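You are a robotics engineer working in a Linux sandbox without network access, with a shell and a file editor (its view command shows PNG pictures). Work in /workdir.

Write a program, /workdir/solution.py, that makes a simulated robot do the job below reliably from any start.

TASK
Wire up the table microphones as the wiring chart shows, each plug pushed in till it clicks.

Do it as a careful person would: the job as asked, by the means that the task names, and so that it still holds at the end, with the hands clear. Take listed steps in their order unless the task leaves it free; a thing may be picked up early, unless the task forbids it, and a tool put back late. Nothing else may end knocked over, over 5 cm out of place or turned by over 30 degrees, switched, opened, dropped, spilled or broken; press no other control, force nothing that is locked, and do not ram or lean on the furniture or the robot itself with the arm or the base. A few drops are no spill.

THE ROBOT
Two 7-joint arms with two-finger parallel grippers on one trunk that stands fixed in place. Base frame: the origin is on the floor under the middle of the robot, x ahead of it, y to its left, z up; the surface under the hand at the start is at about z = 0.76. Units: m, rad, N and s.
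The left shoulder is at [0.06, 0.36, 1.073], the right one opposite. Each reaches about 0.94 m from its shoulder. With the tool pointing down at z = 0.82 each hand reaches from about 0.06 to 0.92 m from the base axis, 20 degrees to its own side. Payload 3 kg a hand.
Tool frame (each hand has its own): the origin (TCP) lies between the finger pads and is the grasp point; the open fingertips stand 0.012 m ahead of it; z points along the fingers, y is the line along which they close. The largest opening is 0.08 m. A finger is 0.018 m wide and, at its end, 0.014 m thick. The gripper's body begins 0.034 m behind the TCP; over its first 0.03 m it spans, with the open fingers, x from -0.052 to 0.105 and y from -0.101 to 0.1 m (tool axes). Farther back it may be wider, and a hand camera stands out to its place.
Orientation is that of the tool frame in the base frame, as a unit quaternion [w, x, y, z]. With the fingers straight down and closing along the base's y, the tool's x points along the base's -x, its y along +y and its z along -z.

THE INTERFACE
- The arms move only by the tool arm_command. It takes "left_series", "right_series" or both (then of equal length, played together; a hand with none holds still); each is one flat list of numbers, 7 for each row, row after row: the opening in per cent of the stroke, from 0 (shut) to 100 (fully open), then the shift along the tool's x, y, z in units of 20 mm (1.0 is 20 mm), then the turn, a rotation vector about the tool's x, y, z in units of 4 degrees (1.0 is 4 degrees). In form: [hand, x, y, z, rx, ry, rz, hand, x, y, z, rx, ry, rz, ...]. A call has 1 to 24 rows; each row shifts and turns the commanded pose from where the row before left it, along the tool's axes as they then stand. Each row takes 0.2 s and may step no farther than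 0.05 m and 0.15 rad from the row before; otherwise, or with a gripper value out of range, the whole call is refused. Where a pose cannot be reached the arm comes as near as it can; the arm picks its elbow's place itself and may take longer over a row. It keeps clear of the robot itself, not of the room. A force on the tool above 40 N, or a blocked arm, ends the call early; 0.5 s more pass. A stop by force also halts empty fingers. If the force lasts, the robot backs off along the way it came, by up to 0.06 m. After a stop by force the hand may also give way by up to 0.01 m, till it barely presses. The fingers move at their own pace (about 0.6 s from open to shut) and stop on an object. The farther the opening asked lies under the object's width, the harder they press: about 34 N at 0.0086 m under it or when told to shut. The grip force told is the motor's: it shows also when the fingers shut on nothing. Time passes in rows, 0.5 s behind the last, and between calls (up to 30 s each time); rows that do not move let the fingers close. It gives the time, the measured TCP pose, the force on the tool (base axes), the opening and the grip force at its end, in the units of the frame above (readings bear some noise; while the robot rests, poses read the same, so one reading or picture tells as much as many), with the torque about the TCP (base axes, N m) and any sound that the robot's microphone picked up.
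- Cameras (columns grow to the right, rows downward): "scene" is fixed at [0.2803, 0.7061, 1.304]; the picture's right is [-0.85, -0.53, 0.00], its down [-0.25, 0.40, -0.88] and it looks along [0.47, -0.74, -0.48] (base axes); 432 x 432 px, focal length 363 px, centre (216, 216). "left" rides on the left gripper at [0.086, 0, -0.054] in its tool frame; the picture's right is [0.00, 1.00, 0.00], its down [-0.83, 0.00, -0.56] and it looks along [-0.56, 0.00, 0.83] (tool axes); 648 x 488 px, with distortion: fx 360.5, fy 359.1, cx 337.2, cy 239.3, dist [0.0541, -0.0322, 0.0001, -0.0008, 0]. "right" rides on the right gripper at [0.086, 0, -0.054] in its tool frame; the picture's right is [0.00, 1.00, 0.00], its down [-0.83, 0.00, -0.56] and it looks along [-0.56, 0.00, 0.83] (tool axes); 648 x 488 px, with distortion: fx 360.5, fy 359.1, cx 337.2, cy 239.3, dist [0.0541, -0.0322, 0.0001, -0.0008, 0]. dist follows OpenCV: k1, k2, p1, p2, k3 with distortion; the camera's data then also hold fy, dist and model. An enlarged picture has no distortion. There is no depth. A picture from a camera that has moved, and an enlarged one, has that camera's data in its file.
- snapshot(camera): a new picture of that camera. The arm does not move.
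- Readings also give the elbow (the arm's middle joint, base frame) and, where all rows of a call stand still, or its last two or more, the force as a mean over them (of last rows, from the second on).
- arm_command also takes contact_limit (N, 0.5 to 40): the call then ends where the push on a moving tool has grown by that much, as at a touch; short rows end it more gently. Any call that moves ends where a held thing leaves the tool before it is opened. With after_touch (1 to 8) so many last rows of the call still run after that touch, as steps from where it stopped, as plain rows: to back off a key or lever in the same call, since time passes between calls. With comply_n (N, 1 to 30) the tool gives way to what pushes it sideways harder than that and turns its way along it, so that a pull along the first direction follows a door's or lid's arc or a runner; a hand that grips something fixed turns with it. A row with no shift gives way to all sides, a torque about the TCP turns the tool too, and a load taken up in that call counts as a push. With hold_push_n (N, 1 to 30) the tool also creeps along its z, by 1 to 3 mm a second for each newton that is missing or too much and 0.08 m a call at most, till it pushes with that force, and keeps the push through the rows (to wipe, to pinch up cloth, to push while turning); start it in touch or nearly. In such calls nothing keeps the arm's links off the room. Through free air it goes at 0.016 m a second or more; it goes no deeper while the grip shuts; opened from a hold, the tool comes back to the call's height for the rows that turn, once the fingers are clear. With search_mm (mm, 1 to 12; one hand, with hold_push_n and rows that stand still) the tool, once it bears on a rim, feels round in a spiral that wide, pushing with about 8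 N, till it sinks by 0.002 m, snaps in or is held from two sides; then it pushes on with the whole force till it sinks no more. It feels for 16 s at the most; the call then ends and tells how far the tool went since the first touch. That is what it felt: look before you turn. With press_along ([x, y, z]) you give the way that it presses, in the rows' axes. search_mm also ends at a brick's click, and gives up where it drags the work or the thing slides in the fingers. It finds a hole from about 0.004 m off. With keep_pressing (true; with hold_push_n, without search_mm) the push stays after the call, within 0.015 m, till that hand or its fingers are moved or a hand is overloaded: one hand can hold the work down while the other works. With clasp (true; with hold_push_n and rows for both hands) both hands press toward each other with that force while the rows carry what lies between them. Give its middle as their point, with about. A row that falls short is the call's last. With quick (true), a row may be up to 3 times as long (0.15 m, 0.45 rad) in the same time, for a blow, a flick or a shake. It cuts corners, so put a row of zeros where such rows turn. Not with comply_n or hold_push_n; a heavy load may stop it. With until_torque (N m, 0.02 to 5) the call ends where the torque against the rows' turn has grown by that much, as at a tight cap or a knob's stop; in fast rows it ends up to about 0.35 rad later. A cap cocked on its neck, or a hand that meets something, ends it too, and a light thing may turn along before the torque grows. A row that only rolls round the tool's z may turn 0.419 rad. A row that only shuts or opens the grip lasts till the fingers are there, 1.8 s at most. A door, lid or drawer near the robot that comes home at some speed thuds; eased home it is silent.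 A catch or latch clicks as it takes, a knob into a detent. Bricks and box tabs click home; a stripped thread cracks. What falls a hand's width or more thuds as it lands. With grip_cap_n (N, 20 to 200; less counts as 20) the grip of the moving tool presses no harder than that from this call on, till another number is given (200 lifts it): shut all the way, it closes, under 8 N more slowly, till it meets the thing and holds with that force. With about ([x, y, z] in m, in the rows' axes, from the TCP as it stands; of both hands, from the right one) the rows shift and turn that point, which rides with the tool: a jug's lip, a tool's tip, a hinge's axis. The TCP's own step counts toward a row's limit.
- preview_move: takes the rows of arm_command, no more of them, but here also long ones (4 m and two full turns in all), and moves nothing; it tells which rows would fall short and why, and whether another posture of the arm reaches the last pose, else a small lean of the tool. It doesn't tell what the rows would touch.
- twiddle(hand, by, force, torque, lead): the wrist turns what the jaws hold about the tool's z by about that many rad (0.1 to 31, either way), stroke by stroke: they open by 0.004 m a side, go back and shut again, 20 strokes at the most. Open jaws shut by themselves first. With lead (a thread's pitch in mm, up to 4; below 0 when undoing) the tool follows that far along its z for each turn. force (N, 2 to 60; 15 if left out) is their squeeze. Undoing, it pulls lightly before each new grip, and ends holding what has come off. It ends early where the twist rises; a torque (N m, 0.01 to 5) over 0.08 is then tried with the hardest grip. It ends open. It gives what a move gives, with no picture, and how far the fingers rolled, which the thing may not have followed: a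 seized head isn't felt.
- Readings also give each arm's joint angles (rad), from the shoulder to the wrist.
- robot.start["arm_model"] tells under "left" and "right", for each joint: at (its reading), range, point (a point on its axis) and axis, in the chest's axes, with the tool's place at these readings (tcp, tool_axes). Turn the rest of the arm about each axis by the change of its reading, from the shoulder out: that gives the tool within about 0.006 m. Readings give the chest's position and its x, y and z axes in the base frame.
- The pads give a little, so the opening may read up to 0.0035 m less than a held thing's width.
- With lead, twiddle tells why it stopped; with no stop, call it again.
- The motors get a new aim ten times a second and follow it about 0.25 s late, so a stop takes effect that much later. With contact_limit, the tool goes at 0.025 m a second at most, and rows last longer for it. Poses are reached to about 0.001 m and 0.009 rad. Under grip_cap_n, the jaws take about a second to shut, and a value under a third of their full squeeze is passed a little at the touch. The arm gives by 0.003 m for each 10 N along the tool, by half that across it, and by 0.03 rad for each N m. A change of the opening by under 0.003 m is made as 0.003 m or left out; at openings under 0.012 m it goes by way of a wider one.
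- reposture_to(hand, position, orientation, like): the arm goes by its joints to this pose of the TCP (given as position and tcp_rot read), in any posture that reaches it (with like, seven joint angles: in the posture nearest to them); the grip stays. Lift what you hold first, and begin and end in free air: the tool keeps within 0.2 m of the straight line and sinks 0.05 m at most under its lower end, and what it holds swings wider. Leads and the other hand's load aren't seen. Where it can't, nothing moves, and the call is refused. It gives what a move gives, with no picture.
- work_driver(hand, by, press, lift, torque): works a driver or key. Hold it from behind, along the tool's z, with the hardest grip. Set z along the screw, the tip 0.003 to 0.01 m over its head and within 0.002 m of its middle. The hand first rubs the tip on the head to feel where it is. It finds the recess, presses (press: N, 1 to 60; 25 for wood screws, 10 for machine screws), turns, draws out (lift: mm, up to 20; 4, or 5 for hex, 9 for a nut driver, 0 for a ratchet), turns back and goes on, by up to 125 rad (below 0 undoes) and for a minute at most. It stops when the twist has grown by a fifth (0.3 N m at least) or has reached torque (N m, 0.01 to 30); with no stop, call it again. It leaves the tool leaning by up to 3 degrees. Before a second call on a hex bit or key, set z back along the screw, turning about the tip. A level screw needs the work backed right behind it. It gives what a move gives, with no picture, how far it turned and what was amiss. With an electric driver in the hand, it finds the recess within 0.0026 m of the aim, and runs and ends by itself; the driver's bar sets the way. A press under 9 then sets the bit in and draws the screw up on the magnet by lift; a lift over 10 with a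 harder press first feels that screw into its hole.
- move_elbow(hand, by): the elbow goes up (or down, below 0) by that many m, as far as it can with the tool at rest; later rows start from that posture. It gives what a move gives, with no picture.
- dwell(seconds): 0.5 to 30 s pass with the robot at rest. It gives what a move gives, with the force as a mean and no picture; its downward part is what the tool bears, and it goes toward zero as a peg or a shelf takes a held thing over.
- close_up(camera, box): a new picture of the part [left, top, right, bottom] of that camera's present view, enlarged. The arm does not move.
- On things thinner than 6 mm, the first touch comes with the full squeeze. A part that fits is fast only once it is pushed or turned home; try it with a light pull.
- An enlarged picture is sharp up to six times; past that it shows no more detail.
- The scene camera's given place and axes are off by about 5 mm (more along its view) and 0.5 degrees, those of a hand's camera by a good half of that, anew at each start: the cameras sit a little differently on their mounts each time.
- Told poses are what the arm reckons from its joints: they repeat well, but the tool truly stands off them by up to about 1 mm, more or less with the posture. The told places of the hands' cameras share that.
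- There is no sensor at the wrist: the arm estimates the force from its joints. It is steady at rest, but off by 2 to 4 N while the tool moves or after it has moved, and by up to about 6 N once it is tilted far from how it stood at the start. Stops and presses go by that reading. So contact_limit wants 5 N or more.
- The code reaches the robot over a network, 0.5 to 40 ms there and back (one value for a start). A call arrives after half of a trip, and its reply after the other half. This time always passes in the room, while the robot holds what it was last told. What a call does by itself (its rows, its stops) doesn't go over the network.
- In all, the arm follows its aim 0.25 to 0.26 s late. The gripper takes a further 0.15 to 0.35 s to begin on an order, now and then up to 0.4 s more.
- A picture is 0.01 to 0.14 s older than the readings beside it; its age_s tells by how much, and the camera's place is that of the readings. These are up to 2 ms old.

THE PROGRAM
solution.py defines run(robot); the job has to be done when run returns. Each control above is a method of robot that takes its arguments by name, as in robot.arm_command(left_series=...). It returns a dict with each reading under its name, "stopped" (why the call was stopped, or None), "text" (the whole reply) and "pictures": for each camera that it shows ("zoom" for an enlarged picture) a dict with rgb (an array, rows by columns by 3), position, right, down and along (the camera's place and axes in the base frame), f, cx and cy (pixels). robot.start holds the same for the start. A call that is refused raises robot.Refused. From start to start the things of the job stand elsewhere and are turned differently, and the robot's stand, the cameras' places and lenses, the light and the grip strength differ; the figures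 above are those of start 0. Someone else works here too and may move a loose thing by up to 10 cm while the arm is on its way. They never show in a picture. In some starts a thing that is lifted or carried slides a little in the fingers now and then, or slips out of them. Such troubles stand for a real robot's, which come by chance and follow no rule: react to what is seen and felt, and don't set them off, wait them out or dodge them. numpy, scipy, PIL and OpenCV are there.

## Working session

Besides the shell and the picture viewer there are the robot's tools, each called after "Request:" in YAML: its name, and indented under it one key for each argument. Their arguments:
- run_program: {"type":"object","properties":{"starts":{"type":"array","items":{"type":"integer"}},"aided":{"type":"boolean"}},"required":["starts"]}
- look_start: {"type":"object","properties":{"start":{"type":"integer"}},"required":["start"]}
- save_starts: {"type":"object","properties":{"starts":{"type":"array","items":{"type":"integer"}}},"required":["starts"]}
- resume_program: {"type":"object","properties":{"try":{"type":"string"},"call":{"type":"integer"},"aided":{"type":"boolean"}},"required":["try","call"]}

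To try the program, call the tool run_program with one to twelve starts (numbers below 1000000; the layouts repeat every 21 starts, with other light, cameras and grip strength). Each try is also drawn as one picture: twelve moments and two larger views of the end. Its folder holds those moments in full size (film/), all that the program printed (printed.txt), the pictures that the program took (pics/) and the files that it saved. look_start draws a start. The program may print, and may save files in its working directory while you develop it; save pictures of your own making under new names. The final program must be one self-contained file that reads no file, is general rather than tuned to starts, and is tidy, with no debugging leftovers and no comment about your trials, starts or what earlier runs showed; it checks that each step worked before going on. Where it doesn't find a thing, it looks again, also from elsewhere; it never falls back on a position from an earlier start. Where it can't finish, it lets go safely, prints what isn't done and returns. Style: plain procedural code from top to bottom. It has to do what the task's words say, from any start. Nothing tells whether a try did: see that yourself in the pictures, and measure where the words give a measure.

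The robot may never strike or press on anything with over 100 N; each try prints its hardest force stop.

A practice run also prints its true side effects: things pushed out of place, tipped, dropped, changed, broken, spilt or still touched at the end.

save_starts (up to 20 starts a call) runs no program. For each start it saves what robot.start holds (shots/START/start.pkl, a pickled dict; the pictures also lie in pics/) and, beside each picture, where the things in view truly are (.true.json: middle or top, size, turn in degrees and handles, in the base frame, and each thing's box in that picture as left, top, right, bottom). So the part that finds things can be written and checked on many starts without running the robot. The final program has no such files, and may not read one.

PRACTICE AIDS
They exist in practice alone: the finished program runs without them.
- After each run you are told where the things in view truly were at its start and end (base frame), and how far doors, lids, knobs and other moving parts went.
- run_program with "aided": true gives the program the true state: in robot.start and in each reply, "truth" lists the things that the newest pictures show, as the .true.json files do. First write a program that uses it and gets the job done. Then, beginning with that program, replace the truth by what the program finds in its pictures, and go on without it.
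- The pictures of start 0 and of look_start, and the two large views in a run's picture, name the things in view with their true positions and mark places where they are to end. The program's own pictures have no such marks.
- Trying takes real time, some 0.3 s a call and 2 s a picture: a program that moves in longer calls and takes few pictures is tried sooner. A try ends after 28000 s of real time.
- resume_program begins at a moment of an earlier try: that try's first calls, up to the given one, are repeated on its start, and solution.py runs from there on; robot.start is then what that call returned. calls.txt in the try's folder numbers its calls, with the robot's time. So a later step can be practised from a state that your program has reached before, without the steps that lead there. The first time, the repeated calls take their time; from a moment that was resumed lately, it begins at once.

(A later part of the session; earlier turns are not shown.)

```bash
cd /workdir && cat src/e_moves.py
```

```text
# ---------------------------------------------------------------- moving and looking

TRAVEL_Z, OVER_LOOPS_Z, CARRY_Z = 0.90, 0.882, 0.82
PLAIN_POSTURE = [0.0, -0.5, 0.0, 2.7, 0.0, 0.95, 0.0]
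# Points on a hand in its tool frame: fingers, body, the nose on its front and the camera behind.
HAND_OUTLINE = np.array(
    [(x, y, z) for x in (-0.009, 0.009) for y, z in ((-0.045, -0.025), (-0.028, 0.012), (0, 0.012), (0.028, 0.012), (0.045, -0.025))]
    + [(x, y, z) for y in np.linspace(-0.101, 0.101, 15) for x, z in (
        (-0.03, -0.07), (-0.017, -0.034), (-0.006, -0.034), (0.006, -0.034), (0.017, -0.034), (0.0215, -0.046), (0.026, -0.058), (0.03, -0.07))]
    + [(-0.052, y, -0.046) for y in (-0.01, 0.01)]
    + [(x, y, z) for y in (-0.02, 0, 0.02) for x, z in ((0.08, -0.034), (0.105, -0.064), (0.06, -0.06))])
# Where along the table each hand stops to look at the units, and down at the leads.
UNIT_STATIONS = {'right': (-0.52, -0.25), 'left': (0.0, 0.26)}
STATIONS = {'left': (0.37, 0.19, 0.01), 'right': (0.0, -0.20, -0.40, -0.60)}


def hand_room(point, *angles):
    """The least distance between a hand in this stance and the obstacles; below 0 where they overlap."""
    outline = point + HAND_OUTLINE @ tool_axes(*angles).T
    middles, axes, halves = state['obstacles']
    outside = np.abs((outline - middles[:, None]) @ axes) - halves[:, None]
    return (np.linalg.norm(np.maximum(outside, 0), axis=-1) + np.minimum(outside.max(-1), 0)).min()


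def way_room(stances):
    return min(hand_room(*between(*ends, share)) for ends in zip(stances, stances[1:]) for share in np.linspace(0, 1, 16))


def note_obstacles():
    state['obstacles'] = [np.array(column) for column in zip(*obstacles())]


def travel(hand, point, heading, tilt, roll=0.0):
    """Takes an empty hand to a stance, over the top of whatever is between; the other one stands aside."""
    if state['working'] not in (None, hand):
        park(state['working'])
    state['working'] = hand
    here = stance(hand)
    there = (point, wrist_heading(hand, point, heading), tilt, roll)
    level = max(TRAVEL_Z, min(here[0][2], point[2]))
    stances = [there]
    if here[0][2] < level - 0.005:
        stances.insert(0, (at_height(here[0], level), *here[1:]))
    if point[2] < level - 0.005:
        stances.insert(-1, (at_height(point, level), *there[1:]))
    return go(hand, stances)


def wound_up(hand):
    return abs(state['now'][hand + '_joint angles'][2]) > 0.7


def park(hand):
    """Takes a hand out of the way, and unwinds its arm if the joints have crept round."""
    state['working'] = None
    travel(hand, np.array([0.40, 0.38 * SIDE[hand], 1.0]), 0, 0)
    state['working'] = None
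    if wound_up(hand):
        dbg('  UNWIND', hand, state['now'][hand + '_joint angles'])
        try:
            call('reposture_to', hand=hand, position=state['now'][hand + '_position'],
                 orientation=state['now'][hand + '_tcp_rot'], like=PLAIN_POSTURE)
        except state['robot'].Refused as refusal:
            print('The arm stays as it is:', refusal)


def survey_units():
    """Finds all units; where one is missed, looks again from other places."""
    views = []
    park('left')
    for x, z, aside in ((0.62, 0.925, 0.0), (0.58, 0.95, 0.10), (0.65, 0.91, -0.10)):
        for hand, stops in UNIT_STATIONS.items():
            seen = []
            for y in stops:
                travel(hand, np.array([x, y + aside, z]), 0, 22)
                seen.append(look(hand))
            calibrate(hand, seen + [state['first view'][hand]])
            views += seen
        state['units'] = find_units(views)
        if state['units']:
            for unit in state['units'].values():
                fit_unit(unit, views)
                unit['first place'] = unit['place']
            note_obstacles()
            for view in views: dbg_keep(view, 'unit')
            return True
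    return False


def scan_table(hands, aside=0.0):
    """Maps the table in front of these hands."""
    views = []
    for hand in sorted(hands, key=lambda hand: hand != state['working']):
        state['opening'][hand] = 0.08
        stops = STATIONS[hand]
        for y in stops if stance(hand)[0][1] > np.mean(stops) else stops[::-1]:
            travel(hand, np.array([0.655, y + aside * SIDE[hand], 1.0]), 0, -18)
            view = look(hand)
            dbg_keep(view, 'over')
            views.append(mark_colours(view))
        if wound_up(hand):
            park(hand)
            state['working'] = hand
    state['table'] = map_table(views)


def measure_socket(hand, socket):
    """Looks at a socket from close by and moves its unit to what is seen; tells whether it was found."""
    unit = unit_of(socket)
    for back, aside in ((0.05, 0.0), (0.07, 0.02), (0.06, -0.03), (0.05, 0.04)):
        if aside < 0:
            travel(hand, np.array([0.60, socket_place(unit, socket)[1], 0.94]), 0, 22)
            follow_unit(look(hand), socket)
        travel(hand, socket_place(unit, socket) + level_axes(unit['heading']) @ [-back, aside, 0.07], unit['heading'], 20)
        view = look(hand)
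        dbg_keep(view, 'socket')
        ray = plate_ray(view, unit, socket, 0.022)
        if ray is not None:
            was = dict(unit)
            for _ in range(2):
                mouth = view['origin'] + ray * (unit['sockets'][socket][2] - view['origin'][2]) / ray[2]
                unit['place'] = unit['place'] + mouth - socket_place(unit, socket)
                unit['heading'] = face_heading(view, unit)
                unit['place'] = unit['place'] + mouth - socket_place(unit, socket)
                finer = plate_ray(view, unit, socket, 0.004)
                ray = ray if finer is None else finer
            note_obstacles()
            dbg('  socket', socket, hand, 'moved', 1000 * (mouth - socket_place(was, socket))[:2], 'turned', unit['heading'] - was['heading'])
            return True
    return False


def check_sockets():
    """Looks along the units, and strikes the sockets that show empty off the wired ones."""
    for hand in sorted(SIDE, key=lambda hand: hand != state['working']):
        for y in UNIT_STATIONS[hand][::-1]:
            travel(hand, np.array([0.62, y, 0.925]), 0, 22)
            view = look(hand)
            dbg_keep(view, 'end')
            for socket in state['wired'][:]:
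                if abs(plug_in(socket)['place'][1] - y) < 0.2 and plate_ray(view, unit_of(socket), socket) is not None:
                    dbg('EMPTY', socket)
                    state['wired'].remove(socket)
    note_obstacles()
```

```bash
cd /workdir && cat src/f_plug.py
```

```text
# ---------------------------------------------------------------- handling a plug

# A grip: the hand's tilt and roll, how far behind the body's middle it takes a plug, how far
# the fingertips stay over the table, and how much it is disliked.
UPRIGHT_GRIPS = [(20, 0, 0.005, 0.0055, 0.0), (10, 0, 0.004, 0.0055, 0.4)]
LOW_GRIPS = [(30, 0, 0.011, 0.004, 0.6), (30, 0, 0.015, 0.002, 1.2)]
# These reach nearer to a seat, but leave the plug askew in the fingers: they only serve to move it.
ROLLED_GRIPS = [(10, 10, 0.004, 0.006, 1.0), (10, -10, 0.004, 0.006, 1.0)]
# Where a plug is tried at its socket: how far left of and above the place that was seen.
TRIES = [(0, 0), (0, -0.001), (0, 0.001), (0.001, 0), (-0.001, 0), (0, -0.0023), (0, 0.0023)]
FINGERTIP_EDGE = np.array([-0.009, 0.0, 0.012])
# In a squeeze: how far beside the plug's axis the fingers are, and how far the seat's top is over the lower one.
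SQUEEZE_ASIDE, SQUEEZE_RISE = 0.0138, TABLE_Z + SEAT_SIZE[2] - LOW_Z - 0.001


def grip_stance(plug, grip):
    tilt, roll, back, lift, _ = grip
    rise = lift + 0.012 * np.cos(np.radians(tilt)) + 0.009 * np.sin(np.radians(tilt)) - BODY_HEIGHT / 2
    return plug['place'] + tool_axes(plug['heading'], 0, roll) @ [back, 0, -rise], plug['heading'], tilt, roll


def holding_stance(held, plug):
    """Where the hand stands when the plug that it holds lies like this one."""
    point = plug['place'] - tool_axes(plug['heading'], held['tilt']) @ held['middle']
    return point, wrist_heading(held['hand'], point, plug['heading']), held['tilt'], 0.0


def still_holds(held):
    return state['now'][held['hand'] + '_opening'] > held['width'] - 0.003


def let_go(hand, colour):
    set_fingers(hand, BODY_WIDTH[colour] + 0.012)
    state['held'] = None
    shift(hand, 0.04 * UP)


def roll_over(hand):
    """Turns a plug that was taken on its narrow side, as low as the hand can, so that it falls flat when let go."""
    point, heading, *_ = stance(hand)
    state['tipped'] *= -1
    angles = heading, 10, 56 * state['tipped'] * np.sign(ahead(heading)[1])
    high = at_height(point, TABLE_Z + 0.012 - (HAND_OUTLINE @ tool_axes(*angles)[2]).min())
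    while way_room([(high, heading, 10, 0), (high, *angles)]) < 0.01:
        high[0] -= 0.01
    go(hand, [(high, heading, 10, 0), (high, *angles)], 0.02)
    set_fingers(hand, 0.024)
    go(hand, [(at_height(high, TRAVEL_Z), heading, 10)])


def reach_for(hand, plug, grip):
    """Brings the open fingers down on both sides of a plug; gives the plug as seen from close by, or None."""
    for _ in range(3):
        # The gap beside the plug is too narrow for a neighbour's cord to get in.
        state['opening'][hand] = BODY_WIDTH[plug['colour']] + 0.0045 + 0.0002 * abs(grip[1])
        point, *angles = grip_stance(plug, grip)
        if travel(hand, point + 0.05 * UP, *angles)['stopped']:
            break
        view = look(hand)
        dbg_keep(view, 'hover')
        seen = fit_plug(view, plug, (0.011, 0.011, 0, 14, 0))
        dbg('  hover', hand, plug['colour'], 'fit', seen['fit'], 1000 * (seen['place'] - plug['place'])[:2], seen['heading'] - plug['heading'])
        point, heading, *angles = grip_stance(seen, grip)
        plug, angles = seen, (wrist_heading(hand, point, heading), *angles)
        if seen['fit'] < 0.27 or hand_room(point, *angles) < 0:
            break
        go(hand, [(point + 0.02 * UP, *angles)], 0.02)
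        go(hand, [(point, *angles)], 0.005, contact_limit=9)
        if stance(hand)[0][2] < point[2] + 0.002 and settle(hand, point, *angles):
            return seen
        dbg('  landed', 1000 * (stance(hand)[0] - point)[2])
        # A finger has come down on a neighbour: opening the hand slides that aside.
        shift(hand, -0.0015 * UP)
        set_fingers(hand, state['opening'][hand] + 0.04)
        shift(hand, 0.04 * UP)
    return None


def pick_up(hand, plug, grip):
    """Takes a plug off the table; gives how it sits in the hand, or None."""
    colour, seen = plug['colour'], reach_for(hand, plug, grip)
    if seen:
        set_fingers(hand, 0.0)
        point, axes = tool_pose(hand)
        held = {'hand': hand, 'colour': colour, 'middle': (seen['place'] - point) @ axes * [1, 0, 1],
                'tilt': stance(hand)[2], 'width': state['now'][hand + '_opening']}
        dbg('  gripped', held['width'], 1000 * held['middle'], stance(hand), force_on(hand))
        if -0.0024 < held['width'] - BODY_WIDTH[colour] < 0.0015:
            state['held'] = held
            shift(hand, (CARRY_Z - point[2]) * UP)
            if still_holds(held):
                return held
        elif abs(held['width'] - BODY_HEIGHT) < 0.002:
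            dbg('  ROLL OVER')
            roll_over(hand)
            return None
        let_go(hand, colour)
    state['failed'].append((plug['place'], grip))
    return None


def carry(held, plug):
    """Takes the held plug to this place, round or over whatever is between; tells whether it arrived."""
    hand = held['hand']
    here, there = stance(hand), holding_stance(held, plug)
    lowest = OVER_LOOPS_Z if any(plug_in(socket)['place'][2] > LOW_Z for socket in state['wired']) else CARRY_Z
    toward = (there[0] - here[0]) / np.linalg.norm(there[0] - here[0])
    ways = []
    for level, back in ((lowest, 0), (lowest, 0.02), (lowest, 0.05), (OVER_LOOPS_Z, 0), (TRAVEL_Z, 0)):
        # A high lift goes aslant, so as not to draw the cord taut.
        lifted = (at_height(here[0] + 0.4 * (level - CARRY_Z) * toward, max(level, here[0][2])), *here[1:])
        over = (at_height(there[0], max(level, there[0][2])), *there[1:])
        turned = [((lifted[0] + over[0]) / 2 - [back, 0, 0], *there[1:])] if back else []
        ways.append([here, lifted, *turned, over, there])
    need = min(0.008, hand_room(*here) - 0.001, hand_room(*there) - 0.001)
    way = next((way for way in ways if way_room(way) >= need), ways[-1])
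    dbg('  carry way', [w is way for w in ways].index(True), way_room(way))
    return not go(hand, way[1:], 0.025)['stopped'] and still_holds(held)


def lay_down(held):
    """Lowers the held plug onto the table where it is, or nearer to the robot where there is no room, and lets go."""
    hand = held['hand']
    point, *angles = stance(hand)
    low = at_height(point, PLUG_Z + 0.0005 - (tool_axes(*angles) @ held['middle'])[2])
    while hand_room(low, *angles) < 0.003:
        low[0] -= 0.01
    if still_holds(held):
        go(hand, [(at_height(low, point[2]), *angles), (at_height(low, min(point[2], low[2] + 0.02)), *angles)], 0.02)
        go(hand, [(low, *angles)], 0.005, contact_limit=8)
    let_go(hand, held['colour'])


def depth_in(held, socket):
    """How far the held plug's tip is past a socket's mouth."""
    point, axes = tool_pose(held['hand'])
    touching = plug_in(socket, TIP_LENGTH[held['colour']])
    return (point + axes @ held['middle'] - touching['place']) @ ahead(touching['heading'])


def ease_off(hand, inward):
    """Takes the push off a hand, whose arm has given under it."""
    shift(hand, 0.0002 * min(force_on(hand) @ inward, 0) * inward)


def start_plug(held, socket):
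    """Feels the held plug's tip into a socket; tells whether it went in.  If not, it is laid down in front."""
    hand, length, axes = held['hand'], TIP_LENGTH[held['colour']], level_axes(unit_of(socket)['heading'])
    inward, rim = axes[:, 0], -0.0025 if socket in STACK_SOCKETS else -0.0005
    state['clicked'] = False
    if carry(held, plug_in(socket, length + 0.011)):
        dbg_look(hand, 'before')
        for left, up in TRIES:
            before = plug_in(socket, length + 0.004)
            before['place'] += axes @ [0, left, up]
            if not (still_holds(held) and settle(hand, *holding_stance(held, before))):
                break
            shift(hand, (0.004 + length) * inward, 0.001, contact_limit=7)
            depth = depth_in(held, socket)
            dbg('   touch', 1000 * depth, 1000 * left, 1000 * up, np.round(force_on(hand) @ axes, 1), state['clicked'])
            if state['clicked'] or depth > rim + 0.0022:
                unit_of(socket)['place'] = unit_of(socket)['place'] + left * axes[:, 1]
                return True
            rim = max(rim, depth)
            shift(hand, -(depth + 0.005) * inward, 0.003)
        shift(hand, -0.03 * inward, 0.005)
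    dbg('  LAY DOWN')
    lay_down(held)
    return False


def push_on(hand, inward, unloaded, force, free_way):
    """Pushes in short steps till a click, this force, or the end of the way; tells whether it met anything."""
    begin, push, allowed_for, met, limit = stance(hand)[0], 0.0, 0.0, False, free_way
    # A tilted hand gives way upward under a push, which would cock the plug in its socket.
    rise = 0.000075 * np.sin(np.radians(2 * stance(hand)[2]))
    for _ in range(16):
        gone = (stance(hand)[0] - begin) @ inward
        if push > 8 and not met:
            met, limit = True, gone + 0.0065
        if state['clicked'] or push > force or gone >= limit:
            break
        stopped = shift(hand, 0.002 * inward - rise * (push - allowed_for) * UP)['stopped']
        allowed_for, push = push, unloaded - force_on(hand) @ inward
        dbg('     push', 1000 * (stance(hand)[0] - begin) @ inward, push, state['clicked'])
        if stopped:
            break
    return met


def work_in(hand, axes, unloaded):
    """Pushes harder and harder on a plug's shoulders while leading its tail round, which frees a cocked plug."""
    begin, inward, aside = stance(hand)[0], axes[:, 0], np.zeros(3)
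    for step in range(12):
        if state['clicked'] or (stance(hand)[0] - begin) @ inward > 0.006:
            break
        missing = 14 + 0.7 * step - (unloaded - force_on(hand) @ inward)
        before, aside = aside, axes @ [0, 0.002 * np.sin(step * np.pi / 2), 0.0007 + 0.002 * np.cos(step * np.pi / 2)]
        shift(hand, aside - before + np.clip(missing / 5000, -0.001, 0.0015) * inward)
        dbg('     push', 1000 * (stance(hand)[0] - begin) @ inward, unloaded - force_on(hand) @ inward, state['clicked'])
    shift(hand, -aside)


def tap(hand, inward):
    """Draws the fingers back and brings them forward briskly; the lagging arm goes about half as far as it is told."""
    shift(hand, -0.014 * inward, 0.004)
    point, *angles = stance(hand)
    way = [(point + reach * inward, *angles) for reach in (0, 0.047, 0.002, 0.008)]
    play(hand, [row_between(state['opening'][hand], *ends) for ends in zip(way, way[1:])])


def push_shoulders(held, socket):
    """Lets go of a plug in the stack, so that it can set itself straight, and pushes on its shoulders.

    Where the stack slides away from that, the plug gets a tap, which the stack's own mass stands against.
    """
    hand, unit, home = held['hand'], unit_of(socket), plug_in(socket)['place']
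    axes, angles = level_axes(unit['heading']), (stance(hand)[1], 20, 0)
    inward, (point, tool) = axes[:, 0], tool_pose(hand)
    reach = BODY_LENGTH / 2 * inward + tool_axes(*angles) @ FINGERTIP_EDGE
    behind = at_height(point + tool @ held['middle'], home[2]) - reach - 0.006 * inward
    set_fingers(hand, held['width'] + 0.007)
    go(hand, [(behind, *angles)], 0.005)
    settle(hand, behind, *angles)
    set_fingers(hand, BOOT_WIDTH + 0.001)
    dbg('  SHOULDERS'); dbg_look(hand, 'shoulders')
    for attempt in range(4):
        unloaded = force_on(hand) @ inward
        if not push_on(hand, inward, unloaded, 8, 0.022):
            break
        if attempt == 0:
            work_in(hand, axes, unloaded)
        ease_off(hand, inward)
        shoved = np.linalg.norm(unit['place'] - unit['first place']) + (stance(hand)[0] + reach - home) @ inward
        if state['clicked'] or shoved > 0.03:
            break
        tap(hand, inward)
        dbg('  TAP', 1000 * shoved, state['clicked'])


def push_home(held, socket):
    """Pushes a started plug home in the stack; tells whether it is in the socket."""
    hand, inward = held['hand'], ahead(unit_of(socket)['heading'])
    push_on(hand, inward, force_on(hand) @ inward, 20, TIP_LENGTH[held['colour']] + 0.004 - depth_in(held, socket))
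    ease_off(hand, inward)
    if not state['clicked']:
        push_shoulders(held, socket)
    let_go(hand, held['colour'])
    return state['clicked'] or not measure_socket(hand, socket)


def leave_started(held, socket):
    """Puts a started plug deep enough into a seat to stay there, and lets go."""
    inward = ahead(unit_of(socket)['heading'])
    for _ in range(3):
        if depth_in(held, socket) < 0.0055:
            shift(held['hand'], 0.003 * inward, 0.001)
            dbg('   deeper', 1000 * depth_in(held, socket), np.round(force_on(held['hand']) @ inward, 1))
    ease_off(held['hand'], inward)
    let_go(held['hand'], held['colour'])


def squeeze_stance(plug, aside, step):
    """A hand set across a seat's face, and its opening, after so many steps of a squeeze.

    One fingertip is beside the plug's boot, the other on the seat's top.
    """
    axes = level_axes(plug['heading'])
    low = plug['place'] + axes @ [-0.0175 + 0.0022 * step, aside, 0.001]
    high = plug['place'] + axes @ [0.0565 - 0.0016 * step, aside, 0.001 + SQUEEZE_RISE]
    angles = plug['heading'] + 90, 0, -np.degrees(np.arcsin(SQUEEZE_RISE / np.linalg.norm(high - low)))
    return ((low + high) / 2 - 0.012 * tool_axes(*angles)[:, 2], *angles), np.linalg.norm(high - low)


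def see_started(hand, plug, side):
    """Looks at a plug that stands in a seat; gives it as if it stood straight and how far its tail is left of that, or None."""
    axes = level_axes(plug['heading'])
    there, state['opening'][hand] = squeeze_stance(plug, side * SQUEEZE_ASIDE, 0)
    travel(hand, there[0] + 0.045 * UP, *there[1:])
    view = look(hand)
    dbg_keep(view, 'side')
    seen = fit_plug(view, plug, (0.012, 0.007, 0, 11, 0))
    along, left, _ = (seen['place'] - plug['place']) @ axes
    lean = np.sin(np.radians(seen['heading'] - plug['heading']))
    mouth = left + (BODY_LENGTH / 2 + 0.005) * lean
    dbg('  side', hand, 'fit', seen['fit'], 1000 * along, 1000 * mouth, seen['heading'] - plug['heading'])
    if seen['fit'] < 0.25:
        return None
    return {**plug, 'place': plug['place'] + axes @ [along, mouth - np.clip(mouth, -0.0012, 0.0012), 0]}, -(BODY_LENGTH + 0.005) * lean


def squeeze(hand, plug, side, tail, press):
    """Draws a started plug in with one finger, while the other bears on the seat's top with this force."""
    aside = side * (SQUEEZE_ASIDE + min(side * tail, 0))
    wide, _ = squeeze_stance(plug, side * (SQUEEZE_ASIDE + 0.003 + max(1.6 * side * tail, 0)), 0)
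    there, _ = squeeze_stance(plug, aside, 0)
    go(hand, [(wide[0] + 0.03 * UP, *wide[1:]), (wide[0] + 0.003 * UP, *wide[1:])], 0.012)
    settle(hand, there[0] + 0.003 * UP, *there[1:])
    unloaded = force_on(hand)[2]
    shift(hand, -0.007 * UP, 0.003)
    for _ in range(5):
        missing = press - (force_on(hand)[2] - unloaded)
        if missing < 1.5:
            break
        shift(hand, -min(missing / 1800, 0.004) * UP, 0.003)
    for step in range(1, 11):
        later, opening = squeeze_stance(plug, aside, step)
        stopped = play(hand, [row_between(opening, there, later), row_between(opening, later, later)])['stopped']
        there = later
        point, axes = tool_pose(hand)
        fingertip = point + axes @ [0, state['now'][hand + '_opening'] / 2, 0.012]
        dbg('    ', step, np.round(1000 * (fingertip - plug['place']) @ level_axes(plug['heading']), 1), np.round(force_on(hand) @ level_axes(plug['heading']), 1), state['now'][hand + '_grasp_force'], 'SNAP' if state['clicked'] else '')
        if state['clicked'] or stopped or (fingertip - plug['place']) @ ahead(plug['heading']) > -0.002:
            break
    set_fingers(hand, state['now'][hand + '_opening'] + 0.006)
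    shift(hand, 0.05 * UP)


def squeeze_home(socket):
    """Squeezes a started plug home in a seat, which would slide away from a plain push.

    Tells whether a plug is seen in the socket.
    """
    plug, inner = plug_in(socket, 0.006), -np.sign(unit_of(socket)['sockets'][socket][1])
    there, _ = squeeze_stance(plug, inner * SQUEEZE_ASIDE, 0)
    hand = min(SIDE, key=lambda hand: (not reaches(hand, *there), hand != state['working']))
    for press in (11, 14, 17, 17):
        if state['clicked']:
            break
        seen = see_started(hand, plug, inner)
        if not seen:
            return False
        plug, tail = seen
        # The finger goes on the side that the plug leans to, and so sets it straight.
        outer, _ = squeeze_stance(plug, -inner * (SQUEEZE_ASIDE + 0.008), 0)
        side = -inner if inner * tail < -0.001 and hand_room(outer[0] + 0.01 * UP, *outer[1:]) > 0.003 else inner
        dbg('   squeeze', 'inner' if side == inner else 'OUTER', 1000 * tail * side)
        squeeze(hand, plug, side, tail, press)
    return True


def rake(hand, begin, end):
    state['failed'].append((begin, None))
    state['opening'][hand] = 0.0
    if not (travel(hand, begin + 0.02 * UP, 0, 20)['stopped'] or shift(hand, -0.02 * UP, 0.004, contact_limit=9)['stopped']):
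        shift(hand, end - begin, 0.005, contact_limit=9)
    shift(hand, 0.04 * UP)
```

```bash
cd /workdir && cat src/g_plan.py
```

```text
# ---------------------------------------------------------------- choosing the next step

def crowding(plug, grip):
    """How much lies where the fingers and the camera come down for this grip."""
    tilt, _, back, lift, _ = grip
    axes = level_axes(plug['heading'])

    def most(layer, along, across):
        patch = np.stack(np.meshgrid(along, np.append(across, -across), 0.0), -1)
        return map_at(layer, plug['place'] + patch @ axes.T).max()

    fingers = np.linspace(-0.006, 0.012, 6) - back, np.linspace(0.014, 0.026, 6)
    camera = np.linspace(-0.125, -0.075, 9) - back, np.linspace(0.003, 0.024, 4)
    return (2.5 * most('plugs', *fingers) + (0.7 if lift > 0.005 else 2) * most('cords', *fingers)
            + (2 * most('plugs', *camera) if tilt > 25 else 0))


def under_loop(place):
    """Whether a place lies where the cord between two wired sockets hangs."""
    for pair in CHART:
        if all(socket in state['wired'] for socket in pair):
            one, two = (plug_in(socket)['place'] for socket in pair)
            middle = (one + two) / 2
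            if abs(place[1] - middle[1]) < abs(one[1] - two[1]) / 2 + 0.032 and place[0] > middle[0] - 0.155:
                return True
    return False


def socket_costs(socket):
    """The hands and grips that can put a plug into a socket, each with a cost for being cramped there."""
    plug = plug_in(socket, 0.0 if socket in STACK_SOCKETS else 0.006)
    costs = {}
    for grip in UPRIGHT_GRIPS + LOW_GRIPS:
        there = grip_stance(plug, grip)[:3]
        for hand in SIDE:
            if hand_room(*there) > -0.004 and reaches(hand, *there):
                costs[hand, grip] = max(0.006 - hand_room(*there), 0) / (0.008 if socket in STACK_SOCKETS else 0.003)
    return costs


def cheapest_grip(plug, allowed):
    """Cost, hand and grip of the best way to take a plug, out of the allowed hands and grips."""
    options = [(np.inf, None, None)]
    for grip in UPRIGHT_GRIPS + LOW_GRIPS + ROLLED_GRIPS:
        there = grip_stance(plug, grip)
        hands = [hand for hand in SIDE if (hand, grip) in allowed and reaches(hand, *there)]
        room = hand_room(*there) if hands else 0
        if room > 0.002:
            failures = sum(np.linalg.norm(place - plug['place']) < 0.012 and (1 + (failed == grip)) for place, failed in state['failed'] if failed)
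            cost = (grip[4] + crowding(plug.get('raked from', plug), grip) + max(0.006 - room, 0) / 0.004
                    + 3.5 * failures + 7 * under_loop(plug['place']) + 5 * ('guessed' in plug))
            options += [(cost + allowed[hand, grip] + 0.3 * (hand != state['working']), hand, grip) for hand in hands]
    return min(options, key=lambda option: option[0])


def trailed(plug, ends):
    """Where a lead's loose plug comes to lie when the other end of its cord is taken along these places."""
    place, heading = plug['place'], plug['heading']
    for begin, end in zip(ends, ends[1:]):
        for share in np.linspace(0.2, 1, 5):
            away = at_height(place - begin - share * (end - begin), 0)
            pulled = np.linalg.norm(away) - (CORD_LENGTH + 0.015)
            if pulled > 0:
                place = place - pulled * away / np.linalg.norm(away)
                heading += wrap(heading_of(away) - heading) * min(pulled / 0.05, 1)
    return {**plug, 'place': place, 'heading': heading}


def plug_steps(plugs, pair, allowed):
    """The ways to put one of a lead's plugs into one of the pair's open sockets: cost, plug, socket, hand and grip."""
    steps = []
    for plug, other in (plugs, plugs[::-1]):
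        for socket, partner in (pair, pair[::-1]):
            if 'socket' in plug or socket in state['wired'] or (plug_in(socket)['place'][2] > LOW_Z and partner not in state['wired']):
                continue
            cost, hand, grip = cheapest_grip(plug, allowed[socket])
            if 'socket' not in other and cost < np.inf:
                home = plug_in(socket)
                bend = home['place'] - 0.06 * ahead(home['heading'])
                span = np.linalg.norm((other['place'] - bend)[:2])
                bend += 0.04 * (bend - other['place']) / span
                rest = trailed(other, [boot_end(plug), bend])
                crossed = (rest['place'][1] - home['place'][1]) * (plug_in(partner)['place'][1] - home['place'][1]) < 0
                doubled = (other['place'] - plug['place']) @ (other['place'] - home['place']) < 0
                cost += (25 * max(0.24 - span, 0) + 4 * max(span - 0.28, 0) + 2 * crossed + 8 * doubled
                         + min(cheapest_grip(rest, allowed[partner])[0], 2.5 + cheapest_grip(rest, allowed[None])[0], 8))
            steps.append((cost, plug, socket, hand, grip))
    return steps


def best_place(plug, other, hand, grip, pair, allowed):
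    """Where to lay a plug so that its lead is easiest to plug in from there: cost and the plug as it would lie."""
    options = [(np.inf, plug)]
    for x in np.arange(0.615, 0.73, 0.022):
        for y in plug['place'][1] + np.arange(-0.28, 0.29, 0.04):
            place = np.array([x, y, PLUG_Z])
            if 'socket' in other:
                rest, away = other, place - (other['place'] - 0.07 * ahead(other['heading']))
                fits = 0.13 < np.linalg.norm(away[:2]) < 0.235
            else:
                rest = trailed(other, [boot_end(plug), place])
                away = place - rest['place']
                fits = np.linalg.norm(away) > 0.26
            moved = {**plug, 'place': place, 'heading': heading_of(away)}
            there = grip_stance(moved, grip)[:3]
            if fits and -0.73 < y < 0.56 and np.linalg.norm(place - plug['place']) > 0.03 and reaches(hand, *there) and hand_room(*there) > 0.006:
                patch = place + np.stack(np.meshgrid(*[np.linspace(-1, 1, 13)] * 2, 0), -1) * [0.03, 0.018, 0] @ level_axes(moved['heading']).T
                under = 2 * map_at('cords', patch[4:-4]).max() + 15 * map_at('plugs', patch).max()
                after = min(step[0] for step in plug_steps((moved, rest), pair, allowed))
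                options.append((after + under + 3 * np.linalg.norm(place - plug['place']), moved))
    return min(options, key=lambda option: option[0])


def best_stroke(lead, plug, other, pair, allowed):
    """How to draw a cord aside with shut fingers, so that this plug of it comes to lie better: cost, hand, begin and end."""
    cord = np.column_stack([lead['cord'], np.full(len(lead['cord']), TABLE_Z + 0.0161)])
    strokes, stuck = [(np.inf, None)], cheapest_grip(plug, allowed[None])[0] > 5
    for before, spot, after in zip(cord[::2], cord[2::2], cord[4::2]):
        far = np.linalg.norm((spot - plug['place'])[:2])
        for across in (leftward(heading_of(after - before)), leftward(heading_of(before - after))) if far < 0.17 else ():
            begin = spot - (0.014 + 0.006 * abs(across[1])) * across
            for length in (0.05, 0.07, 0.09, 0.11, 0.13):
                end = begin + length * across
                hands = [hand for hand in SIDE if reaches(hand, begin, 0, 20) and reaches(hand, end, 0, 20)]
                if (not hands or end[0] < min(TABLE_EDGE_X + 0.06, begin[0]) or min(hand_room(begin, 0, 20), hand_room(end, 0, 20)) < 0.003
                        or 'socket' in other and np.linalg.norm(end - other['place']) > CORD_LENGTH - 0.02):
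                    break
                moved = {**plug, 'place': plug['place'] + (length - 0.016) * np.clip(1.05 - 5 * far, 0, 0.8) * across, 'raked from': plug}
                then = min([step[0] for step in plug_steps((moved, other), pair, allowed) if step[1] is moved] + [np.inf])
                if stuck:
                    nearer = abs(plug['place'][0] - 0.65) - abs(moved['place'][0] - 0.65)
                    then = min(then, 6 + cheapest_grip(moved, allowed[None])[0], 15 - 40 * nearer)
                way = np.linspace(begin, end, 16)
                cost = (then + 20 * length + 10 * abs(far - 0.06) + 3 * map_at('plugs', way).max() + 1.5 * map_at('cords', way[:1])[0]
                        + 0.7 * map_at('cords', way[8:]).max() + 4 * (under_loop(begin) or under_loop(end))
                        + 2 * sum(np.linalg.norm(place - begin) < 0.02 for place, grip in state['failed'] if not grip))
                strokes.append((cost, hands[0], begin, end))
    return min(strokes, key=lambda stroke: stroke[0])


# ---------------------------------------------------------------- the job

CHART = [('control LINE', 'seat 1 IN'), ('seat 1 OUT', 'seat 2 IN'), ('seat 2 OUT', 'seat 3 IN'),
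         ('seat 3 OUT', 'seat 4 IN'), ('control USB', 'call box USB'), ('control REC', 'recorder IN')]


def note_wired(socket):
    state['wired'].append(socket)
    state['latched'][socket] = state['clicked']
    note_obstacles()


def plug_up(plug, socket, hand, grip):
    """Takes a plug from the table to a socket and pushes it home."""
    state['clicked'] = False
    if not measure_socket(hand, socket):
        dbg('  socket not seen')
        if socket not in STACK_SOCKETS and squeeze_home(socket):
            note_wired(socket)
        return
    held = pick_up(hand, plug, grip)
    if held and start_plug(held, socket):
        if socket in STACK_SOCKETS:
            stays = push_home(held, socket)
        else:
            leave_started(held, socket)
            stays = state['clicked'] or squeeze_home(socket)
        if stays:
            note_wired(socket)


def move_plug(plug, hand, grip, moved):
    held = pick_up(hand, plug, grip)
    if held:
        carry(held, {**moved, 'place': moved['place'] + 0.02 * UP})
        lay_down(held)


def next_step(leads, pair):
    """Plugs in the easiest plug; where none is easy, moves or rakes one to a better place first."""
    allowed = {socket: socket_costs(socket) for socket in pair}
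    allowed[None] = {(hand, grip): 0.0 for hand in SIDE for grip in UPRIGHT_GRIPS + ROLLED_GRIPS}
    steps = [(np.inf, None)]
    for lead in leads:
        # Leads that lie near the units go first, before wired cords come to hang over them.
        lead['rank'] = 12 * (0.75 - lead['cord'][:, 0].mean()) if len(leads) > 1 else 0.0
        unsure = 6 * ('socket' in lead['plugs'][0] and lead['margin'] < 3)
        steps += [(cost + lead['rank'] + unsure, plug_up, *how) for cost, *how in plug_steps(lead['plugs'], pair, allowed)]
    for lead in leads:
        for plug, other in (lead['plugs'], lead['plugs'][::-1]):
            extra = 3 + lead['rank'] + state['moves']
            if 'socket' not in plug and extra + 1 < min(step[0] for step in steps):
                cost, hand, grip = cheapest_grip(plug, allowed[None])
                if extra + cost < min(step[0] for step in steps):
                    then, moved = best_place(plug, other, hand, grip, pair, allowed)
                    steps.append((extra + cost + then, move_plug, plug, hand, grip, moved))
                cost, *stroke = best_stroke(lead, plug, other, pair, allowed)
                steps.append((extra + cost, rake, *stroke))
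    cost, step, *details = min(steps, key=lambda step: step[0])
    dbg(' step', step and step.__name__, 'cost', cost, [(d['place'][:2], d['heading']) if isinstance(d, dict) else d for d in details[:5]], 'of', sorted((round(float(s[0]), 1), s[1].__name__[0]) for s in steps[1:])[:6])
    if step:
        state['moves'] += step is not plug_up
        step(*details)


def wire(pair):
    """Joins two sockets with a lead, looking at the table anew before every step."""
    colour = plug_in(pair[0])['colour']
    state['moves'], misses = 0, 0
    for _ in range(12):
        done = [socket for socket in pair if socket in state['wired']]
        if len(done) == 2 or misses > 2:
            break
        scan_table(SIDE if misses else ['left' if pair[0] in STACK_SOCKETS else 'right'], 0.07 * (misses > 1))
        leads = find_leads(colour, *done, limit=36 + 18 * misses)
        if not leads and misses > 1:
            leads = half_seen_leads(colour, *done)
        dbg('SCAN', pair, done, [(round(float(l['cost'])), round(float(l['margin']))) for l in leads])
        misses = 0 if leads else misses + 1
        if leads:
            next_step(leads, pair)


def bars_a_socket(pair):
    """Whether this pair's upper plug would bar the way to a lower socket of the stack that comes before it."""
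    return pair[1] in STACK_SOCKETS and any(lower in STACK_SOCKETS and lower not in state['wired'] for lower, _ in CHART[:CHART.index(pair)])


def run(robot):
    start(robot)
    sockets = [socket for pair in CHART for socket in pair]
    try:
        for last in (False, False, True) if survey_units() else ():
            for pair in CHART:
                if last or not bars_a_socket(pair):
                    wire(pair)
            check_sockets()
            if len(state['wired']) == len(sockets):
                break
    except robot.Refused as refusal:
        print('A move was refused:', refusal)
        if state['held']:
            lay_down(state['held'])
    for hand in SIDE:
        park(hand)
    missing = [socket for socket in sockets if not (socket in state['wired'] and state['latched'][socket])]
    dbg('END', missing)
    print('Not plugged in till it clicked: ' + ', '.join(missing) if missing else 'All leads are plugged in.')
```

```bash
cd /workdir && cat dev/data.py dev/t_step.py dev/t_all.py dev/t_draw.py dev/t_plan.py dev/dbg.py dev/mk.sh dev/maps.py dev/lg.py dev/rlib.py; nproc; ls runs | tail -30
```

```text
import sys,os; sys.path.insert(0,'/workdir/dev')
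from off import *
import numpy as np, cv2
def loadv(f):
    v=pickle.load(open(f,'rb')); v['rgb']=v['rgb'].astype(np.float32); return v
def true_plugs(g,truth):
    out=[]; k=-1
    for t in truth or []:
        if 'lead' in t['name']: k+=1
        elif 'plug' in t['name']:
            c=t['name'].split()[0]; h=t['yaw']+90
            out.append({'colour':c,'heading':h,'tilt':t['tilt'],'lead':k,'place':np.array(t['centre'])-g['ahead'](h)*(g['TIP_LENGTH'][c]-g['BOOT_LENGTH'])/2})
    return out
def layout(g,s):
    f=f'/workdir/dev/cache/l{s}.pkl'
    if not os.path.exists(f):
        os.makedirs('/workdir/dev/cache',exist_ok=True)
        if s<10:
            import t_units; V=t_units.prep(s); gg=t_units.g
            units=gg['find_units']([v for n,v in V.items() if n[0]=='u' or 'right' in n]); over=[v for n,v in V.items() if n[0]=='o']; allv=list(V.values())
        else:
            allv=[loadv(x) for x in sorted(glob.glob(f'/workdir/runs/025_start{s}/v*.pkl'))]; over=allv[4:]; units=allv[-1]['units']; gg=g
        if units:
            for u in units.values(): gg['fit_unit'](u,allv)
        plugs=[]
        for v in over:
            for p in true_plugs(g,v['truth']):
                if not any(np.linalg.norm(p['place']-q['place'])<0.004 for q in plugs): plugs.append(p)
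        pickle.dump((over,units,plugs),open(f,'wb'))
    return pickle.load(open(f,'rb'))
# t_step.py RUN lastview pairindex : replay the planner on a saved scan
import sys; sys.path.insert(0,'/workdir/dev')
from data import *
g=load_src(); S=g['state']
def f(x):
    if isinstance(x,(float,np.floating)): return round(float(x),3)
    if isinstance(x,dict): return f([x['place'][:2],x['heading']])
    if isinstance(x,(np.ndarray,tuple,list)): return [f(y) for y in x]
    return x
g['dbg']=lambda *a: print(*f(a))
for n in ('plug_up','move_plug','rake','clear_plug'):
    def fn(*a,n=n): pass
    fn.__name__=n; g[n]=fn
def load(run,n,count=None):
    r=glob.glob(f'/workdir/runs/{run}')[0]; fs={int(x.split('/')[-1][1:4]):x for x in glob.glob(r+'/v*.pkl')}
    V=[loadv(fs[n])]; count=count or (3 if V[0]['hand']=='left' else 4)
    V+=[loadv(fs[n-k]) for k in range(1,count)]
    v=V[0]; S.update(v['state']); S.update(units=v['units'],wired=v['wired']); g['note_obstacles']()
    S['table']=g['map_table']([g['mark_colours'](x) for x in V]); return V
if __name__=='__main__':
  for n in sys.argv[2].split(','):
    load(sys.argv[1],int(n)); pair=g['CHART'][int(sys.argv[3])]; done=[s for s in pair if s in S['wired']]
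    leads=g['find_leads'](g['plug_in'](pair[0])['colour'],*done)
    allowed={s:g['socket_costs'](s) for s in pair}; allowed[None]={(h,gr):0.0 for h in ('left','right') for gr in g['UPRIGHT_GRIPS']+g['ROLLED_GRIPS']}
    if len(sys.argv)>4:
      for s in pair: print(s,f(list(allowed[s].items())))
      for l in leads:
        for p in l['plugs']:
            if 'socket' in p: continue
            print('plug',f(p))
            for gr in g['UPRIGHT_GRIPS']+g['LOW_GRIPS']+g['ROLLED_GRIPS']:
                t=g['grip_stance'](p,gr); print('   ',gr[:3],'room',f(g['hand_room'](*t)),'crowd',f(g['crowding'](p,gr)),[h for h in ('left','right') if g['reaches'](h,*t)])
        for st in g['plug_steps'](l['plugs'],pair,allowed): print(f(st))
    g['next_step'](leads,pair)
import sys; sys.path.insert(0,'/workdir/dev')
from t_draw import *
ims=[]
for s in map(int,sys.argv[1].split(',')):
    units,leads=leads_of(s); ims.append(draw(units,leads,str(s)))
sheet(ims,2)
import sys; sys.path.insert(0,'/workdir/dev')
from data import *
g=load_src(); S=g['state']; g['dbg']=lambda *a:None; ims=[]
COL={'blue':(60,120,255),'white':(255,255,255),'red':(255,60,60)}
def px(p): return int((0.62-p[1])/0.002),int((0.88-p[0])/0.002)
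def draw(units,leads,label):
    im=np.zeros((185,680,3),np.uint8)+35; im[px([.545,0])[1]:]=0
    for u in units.values():
        a=[u['place']+k*u['size'][1]/2*g['leftward'](u['heading'])+d*u['size'][0]*g['ahead'](u['heading']) for k,d in ((-1,0),(1,0),(1,1),(-1,1))]
        cv2.fillConvexPoly(im,np.array([px(p) for p in a]),(110,110,110))
        for n in u['sockets']:
            if u['sockets'][n][2]<.8: cv2.circle(im,px(g['socket_place'](u,n)),3,COL[u['sockets'][n][0]],-1)
    for l in leads:
        c=COL[l['plugs'][0]['colour']]; cv2.polylines(im,[np.array([px(p) for p in l['cord']])],False,c,1,cv2.LINE_AA)
        for p in l['plugs']:
            cv2.line(im,px(p['place']-.013*g['ahead'](p['heading'])),px(p['place']+.018*g['ahead'](p['heading'])),c,5)
            ok=[gr for gr in g['UPRIGHT_GRIPS']+g['LOW_GRIPS']+g['ROLLED_GRIPS'] if g['hand_room'](*g['grip_stance'](p,gr))>.002]
            t='X' if not ok else ('r' if all(gr[1] for gr in ok) else '')
            cv2.putText(im,t,(px(p['place'])[0]-4,px(p['place'])[1]-6),0,.45,(255,255,0),1)
    cv2.putText(im,label,(4,20),0,0.6,(0,255,0),2); return im
def leads_of(s):
    f=f'/workdir/dev/cache/leads{s}.pkl'; over,units,true=layout(g,s)
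    S.update(units=units,wired=[],failed=[],working='left',moves=0); g['note_obstacles']()
    S['table']=g['map_table']([g['mark_colours'](v) for v in over])
    if not os.path.exists(f): pickle.dump([l for c in COL for l in g['find_leads'](c)],open(f,'wb'))
    return units,pickle.load(open(f,'rb'))
if __name__=='__main__':
    for s in range(20):
        if layout(g,s)[1]: ims.append(draw(*leads_of(s),str(s)))
    sheet(ims,2)
import sys; sys.path.insert(0,'/workdir/dev')
from t_draw import *
def f(x):
    if isinstance(x,(float,np.floating)): return round(float(x),2)
    if isinstance(x,(np.ndarray,tuple,list)): return [f(y) for y in x]
    return x
last={}
g['dbg']=lambda *a: None
for n in ('plug_up','move_plug','rake'):
    def fn(*a,n=n): last['s']=(n,a)
    fn.__name__=n; g[n]=fn
ims=[]
for s in range(20):
    units,leads=leads_of(s); im=draw(units,leads,str(s)); t0=time.time()
    for pair in (g['CHART'][0],g['CHART'][1]):
        S['moves']=0; last.clear()
        L=[l for l in leads if l['plugs'][0]['colour']=='blue']
        if len(L)<4 and pair==g['CHART'][0]: continue
        L.sort(key=lambda l:-l['cord'][:,1].mean()); L=L[:1] if pair==g['CHART'][0] else L[-3:]
        g['next_step'](L,pair)
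        if not last: continue
        n,a=last['s']
        if n=='plug_up': cv2.arrowedLine(im,px(a[0]['place']),px(g['plug_in'](a[1])['place']),(0,255,0),1,tipLength=.1)
        if n=='move_plug': cv2.arrowedLine(im,px(a[0]['place']),px(a[3]['place']),(255,160,0),2,tipLength=.15)
        if n=='rake': cv2.arrowedLine(im,px(a[1]),px(a[2]),(255,0,255),2,tipLength=.2)
    print(round(time.time()-t0),end=' '); ims.append(im)
sheet(ims,2)

import pickle
DBG = {'n': 0}
np.set_printoptions(precision=4, suppress=True, linewidth=200)
def dbg(*a):
    def f(x):
        if isinstance(x, (float, np.floating)): return round(float(x), 3 if abs(x) < 1 else 1) if abs(x) > 0.03 else round(float(x), 4)
        if isinstance(x, np.ndarray): return [f(y) for y in x]
        if isinstance(x, (tuple, list)): return [f(y) for y in x]
        return x
    with open('log.txt', 'a') as o: print(f"[{state['now']['t']:.0f}|{DBG['n']}|c{DBG.get('calls', 0)}]", *[f(x) for x in a], file=o)
def dbg_keep(view, tag):
    DBG['n'] += 1
    v = dict(view); v['rgb'] = view['rgb'].astype(np.uint8); v['truth'] = state['now'].get('truth'); v['t'] = state['now']['t']
    v['units'] = state.get('units'); v['wired'] = list(state.get('wired', [])); v['held'] = state.get('held')
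    v['state'] = {k: state[k] for k in ('heading', 'opening', 'mount', 'working', 'failed', 'moves') if k in state}; v['calls'] = DBG.get('calls', 0)
    pickle.dump(v, open(f"v{DBG['n']:03d}_{tag}.pkl", 'wb'))
def dbg_look(hand, tag):
    v = look(hand); dbg_keep(v, tag); return v
def dbg_end():
    dbg('END', len(state['wired']))
    if state.get('units'):
        for hand, stops in (('left', (0.26, 0.0)), ('right', (-0.25, -0.52))):
            for y in stops: travel(hand, np.array([0.62, y, 0.925]), 0, 22); dbg_look(hand, 'end')
def V(*a): return np.array(a, float)
_call = call
def call(name, **arguments):
    DBG['calls'] = DBG.get('calls', 0) + 1
    return _call(name, **arguments)
def dbg_front(hand, socket):
    if socket not in STACK_SOCKETS: dbg_look(hand, 'front')
def dbg_true():
    out = []
    for t in state['now'].get('truth') or []:
        if 'plug' in t['name']:
            c = t['name'].split()[0]; h = t['yaw'] + 90
            out.append({'colour': c, 'heading': h, 'tilt': t['tilt'], 'place': np.array(t['centre']) - ahead(h) * (TIP_LENGTH[c] - BOOT_LENGTH) / 2})
    return out
#!/bin/bash
cd /workdir; cat src/*.py dev/dbg.py "$@" > solution.py; python3 -m py_compile solution.py
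# maps.py RUN [regex on first view number] : true-colour top views of each scan
import sys,re; sys.path.insert(0,'/workdir/dev')
from data import *
g=load_src('a','b','c','d'); S=g['state']
r=glob.glob(f'/workdir/runs/{sys.argv[1]}')[0]; want=[int(x) for x in sys.argv[2].split(',')]; cols=int(sys.argv[3]) if len(sys.argv)>3 else 2
fs={int(f.split('/')[-1][1:4]):f for f in glob.glob(r+'/v*.pkl')}
ims=[]
for n in want:
    V=[]; k=n
    while k in fs and fs[k].endswith('_over.pkl') and len(V)<6: V.append(loadv(fs[k])); k-=1
    ys=[v['origin'][1] for v in V]
    x,y=np.meshgrid(np.arange(0.90,0.48,-0.001),np.arange(max(ys)+0.22,min(ys)-0.25,-0.001),indexing='ij'); P=np.dstack([x,y,0*x+0.765])
    best=np.full(x.shape,9.0); im=np.zeros(x.shape+(3,),np.uint8)
    for v in V:
        px=g['project'](v,P); d=np.where(g['sample'](g['clear_of_fingers'](v),px)>.99,np.linalg.norm(P-v['origin'],axis=-1),9); m=d<best
        im[m]=g['sample'](v['rgb'],px)[m]; best=np.minimum(best,d)
    cv2.putText(im,f"v{n} t{V[0]['t']:.0f} y0={max(ys)+0.22:.2f}",(4,410),0,0.6,(0,255,0),2); ims.append(im)
sheet(ims,cols,scale=float(sys.argv[4]) if len(sys.argv)>4 else 0.8)
import sys,re,glob
for d in sorted(glob.glob(f'/workdir/runs/{sys.argv[1]}')):
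    print('==',d.split('/')[-1]); t0=float(sys.argv[2]) if len(sys.argv)>2 else 0; t1=float(sys.argv[3]) if len(sys.argv)>3 else 1e9
    sq=[]; push=[]; line=''
    def flush():
        global sq,push,line
        if sq: line+=' sq'+sq[-1]; sq=[]
        if push: line+=' push '+' '.join(push[-3:]); push=[]
    for l in open(d+'/log.txt'):
        m=re.match(r'\[(\d+)\|(\d+)\|c(\d+)\] +(.*)',l.rstrip())
        if not m: continue
        t,n,c,b=m.groups()
        if not t0<=float(t)<=t1: continue
        N=[float(x) for x in re.findall(r'-?\d+\.?\d*(?:e-?\d+)?',b)]
        if re.match(r'\d+ \[',b):
            sq.append(f"{N[0]:.0f}:{N[1]:.0f}/{N[2]:.1f}"+('*' if 'SNAP' in b else f' g{N[7]:.0f}')); continue
        if b.startswith('push'): push.append(f"{N[0]:.0f}:{N[1]:.0f}"+('*' if 'True' in b else '')); continue
        flush()
        if b.startswith('SCAN'): print(line); line=f"[{t}|{n}|c{c}]"+(' NONE' if b.endswith('[]') else '')
        elif b.startswith('step'):
            b=re.sub(r"[\[\]',]",'',re.sub(r' of .*','',b[5:])); w=b.split()
            if w[0]=='plug_up':
                m=re.search(r'(seat \d \w+|control \w+|call box USB|recorder IN) (\w)\w+ (\d+) (-?\d+) (\S+)',b)
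                line+=f" {m[1].replace('seat ','S').replace('control ','')} {m[2].upper()}{m[3]}{'r' if m[4]!='0' else ''}{'b' if m[5]=='0.015' else ''} c{float(w[2]):.0f} @{float(w[3]):.2f},{float(w[4]):.2f},{float(w[5]):.0f}"
            else: line+=' '+re.sub(r'(\.\d\d)\d+',r'\1',b).replace(' 0.',' .').replace('-0.','-.').replace('cost ','c')[:80]
        elif b.startswith('socket not'): line+=' |SOCKET NOT SEEN'
        elif b.startswith('socket'): line+=f" |sock {N[-3]:.0f},{N[-2]:.0f},{N[-1]:.0f}" if max(map(abs,N[-3:]))>2.5 else ''
        elif b.startswith('hover'): line+=f" |hov {N[0]:.2f}" if N[0]<0.42 else ''
        elif b.startswith('gripped'): line+=f" w{1000*N[0]:.1f}" if not (14.7<1000*N[0]<15.4 or 11.7<1000*N[0]<12.4) else ''
        elif b.startswith('carry'): line+=f" way{N[0]:.0f}" if N[0] else ''
        elif b.startswith('stopped'): line+='' if 'as much as was asked' in b else ' STOP'+('40' if 'at 40' in b else '('+b.split('hand):')[-1][:45]+')')
        elif b.startswith('touch'): line+=f" t{N[0]:.1f}"+('*' if 'True' in b else '')
        elif b.startswith('deeper'): line+=f">{N[0]:.1f}"
        elif b.startswith('side'): line+=f" |side{n}"+(f" f{N[0]:.2f}" if N[0]<0.42 else '')+f" {N[1]:.0f},{N[2]:.1f},{N[3]:.0f}"
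        elif b.startswith('squeeze'): line+=' OUTER' if 'OUTER' in b else ''
        elif b.startswith('['): pass
        else: line+=' |'+b[:110]
    flush(); print(line)

def restore(robot, f):
    v = pickle.load(open('/workdir/runs/' + f, 'rb'))
    state.update(v['state']); state.update(robot=robot, now=dict(robot.start), units=v['units'], wired=v['wired'], latched={}, clicked=False, held=v['held'], tipped=1)
    note_obstacles(); return v
def show(tag, hand='right'):
    print(tag, np.round(stance(hand)[0], 3), np.round(stance(hand)[1:], 1), 'q', np.round(state['now'][hand + '_joint angles'], 2), 'elbow', np.round(state['now'][hand + '_elbow'], 2))
def plugs_true(colour):
    call('snapshot', camera='scene')
    return [[*map(int, np.round(1000 * np.array(t["centre"]))), round(t['yaw'] + 90), t["foot_top_z"]] for t in state['now']['truth'] if 'plug' in t['name'] and colour in t['name']]
def near_true(hand, colour, place):
    v = dbg_look(hand, 'x')
    c = [t for t in state['now']['truth'] if 'plug' in t['name'] and colour in t['name'] and np.linalg.norm(np.array(t['centre']) - place) < 0.06]
    return [(t['centre'], t['foot_top_z'], t['yaw'], t['tilt']) for t in c]
2
032_start0
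032_start21
032_start44
033_start44
033_start49
034_start47
034_start48
034_start50
034_start51
035_start47
036_start51
037_start47
038_start55
038_start59
038_start60
038_start61
038_start65
038_start69
039_start59
040_start69
041_start69
042_start69
043_start69
044_start59
045_start63
045_start64
045_start66
045_start67
045_start73
045_start78
```

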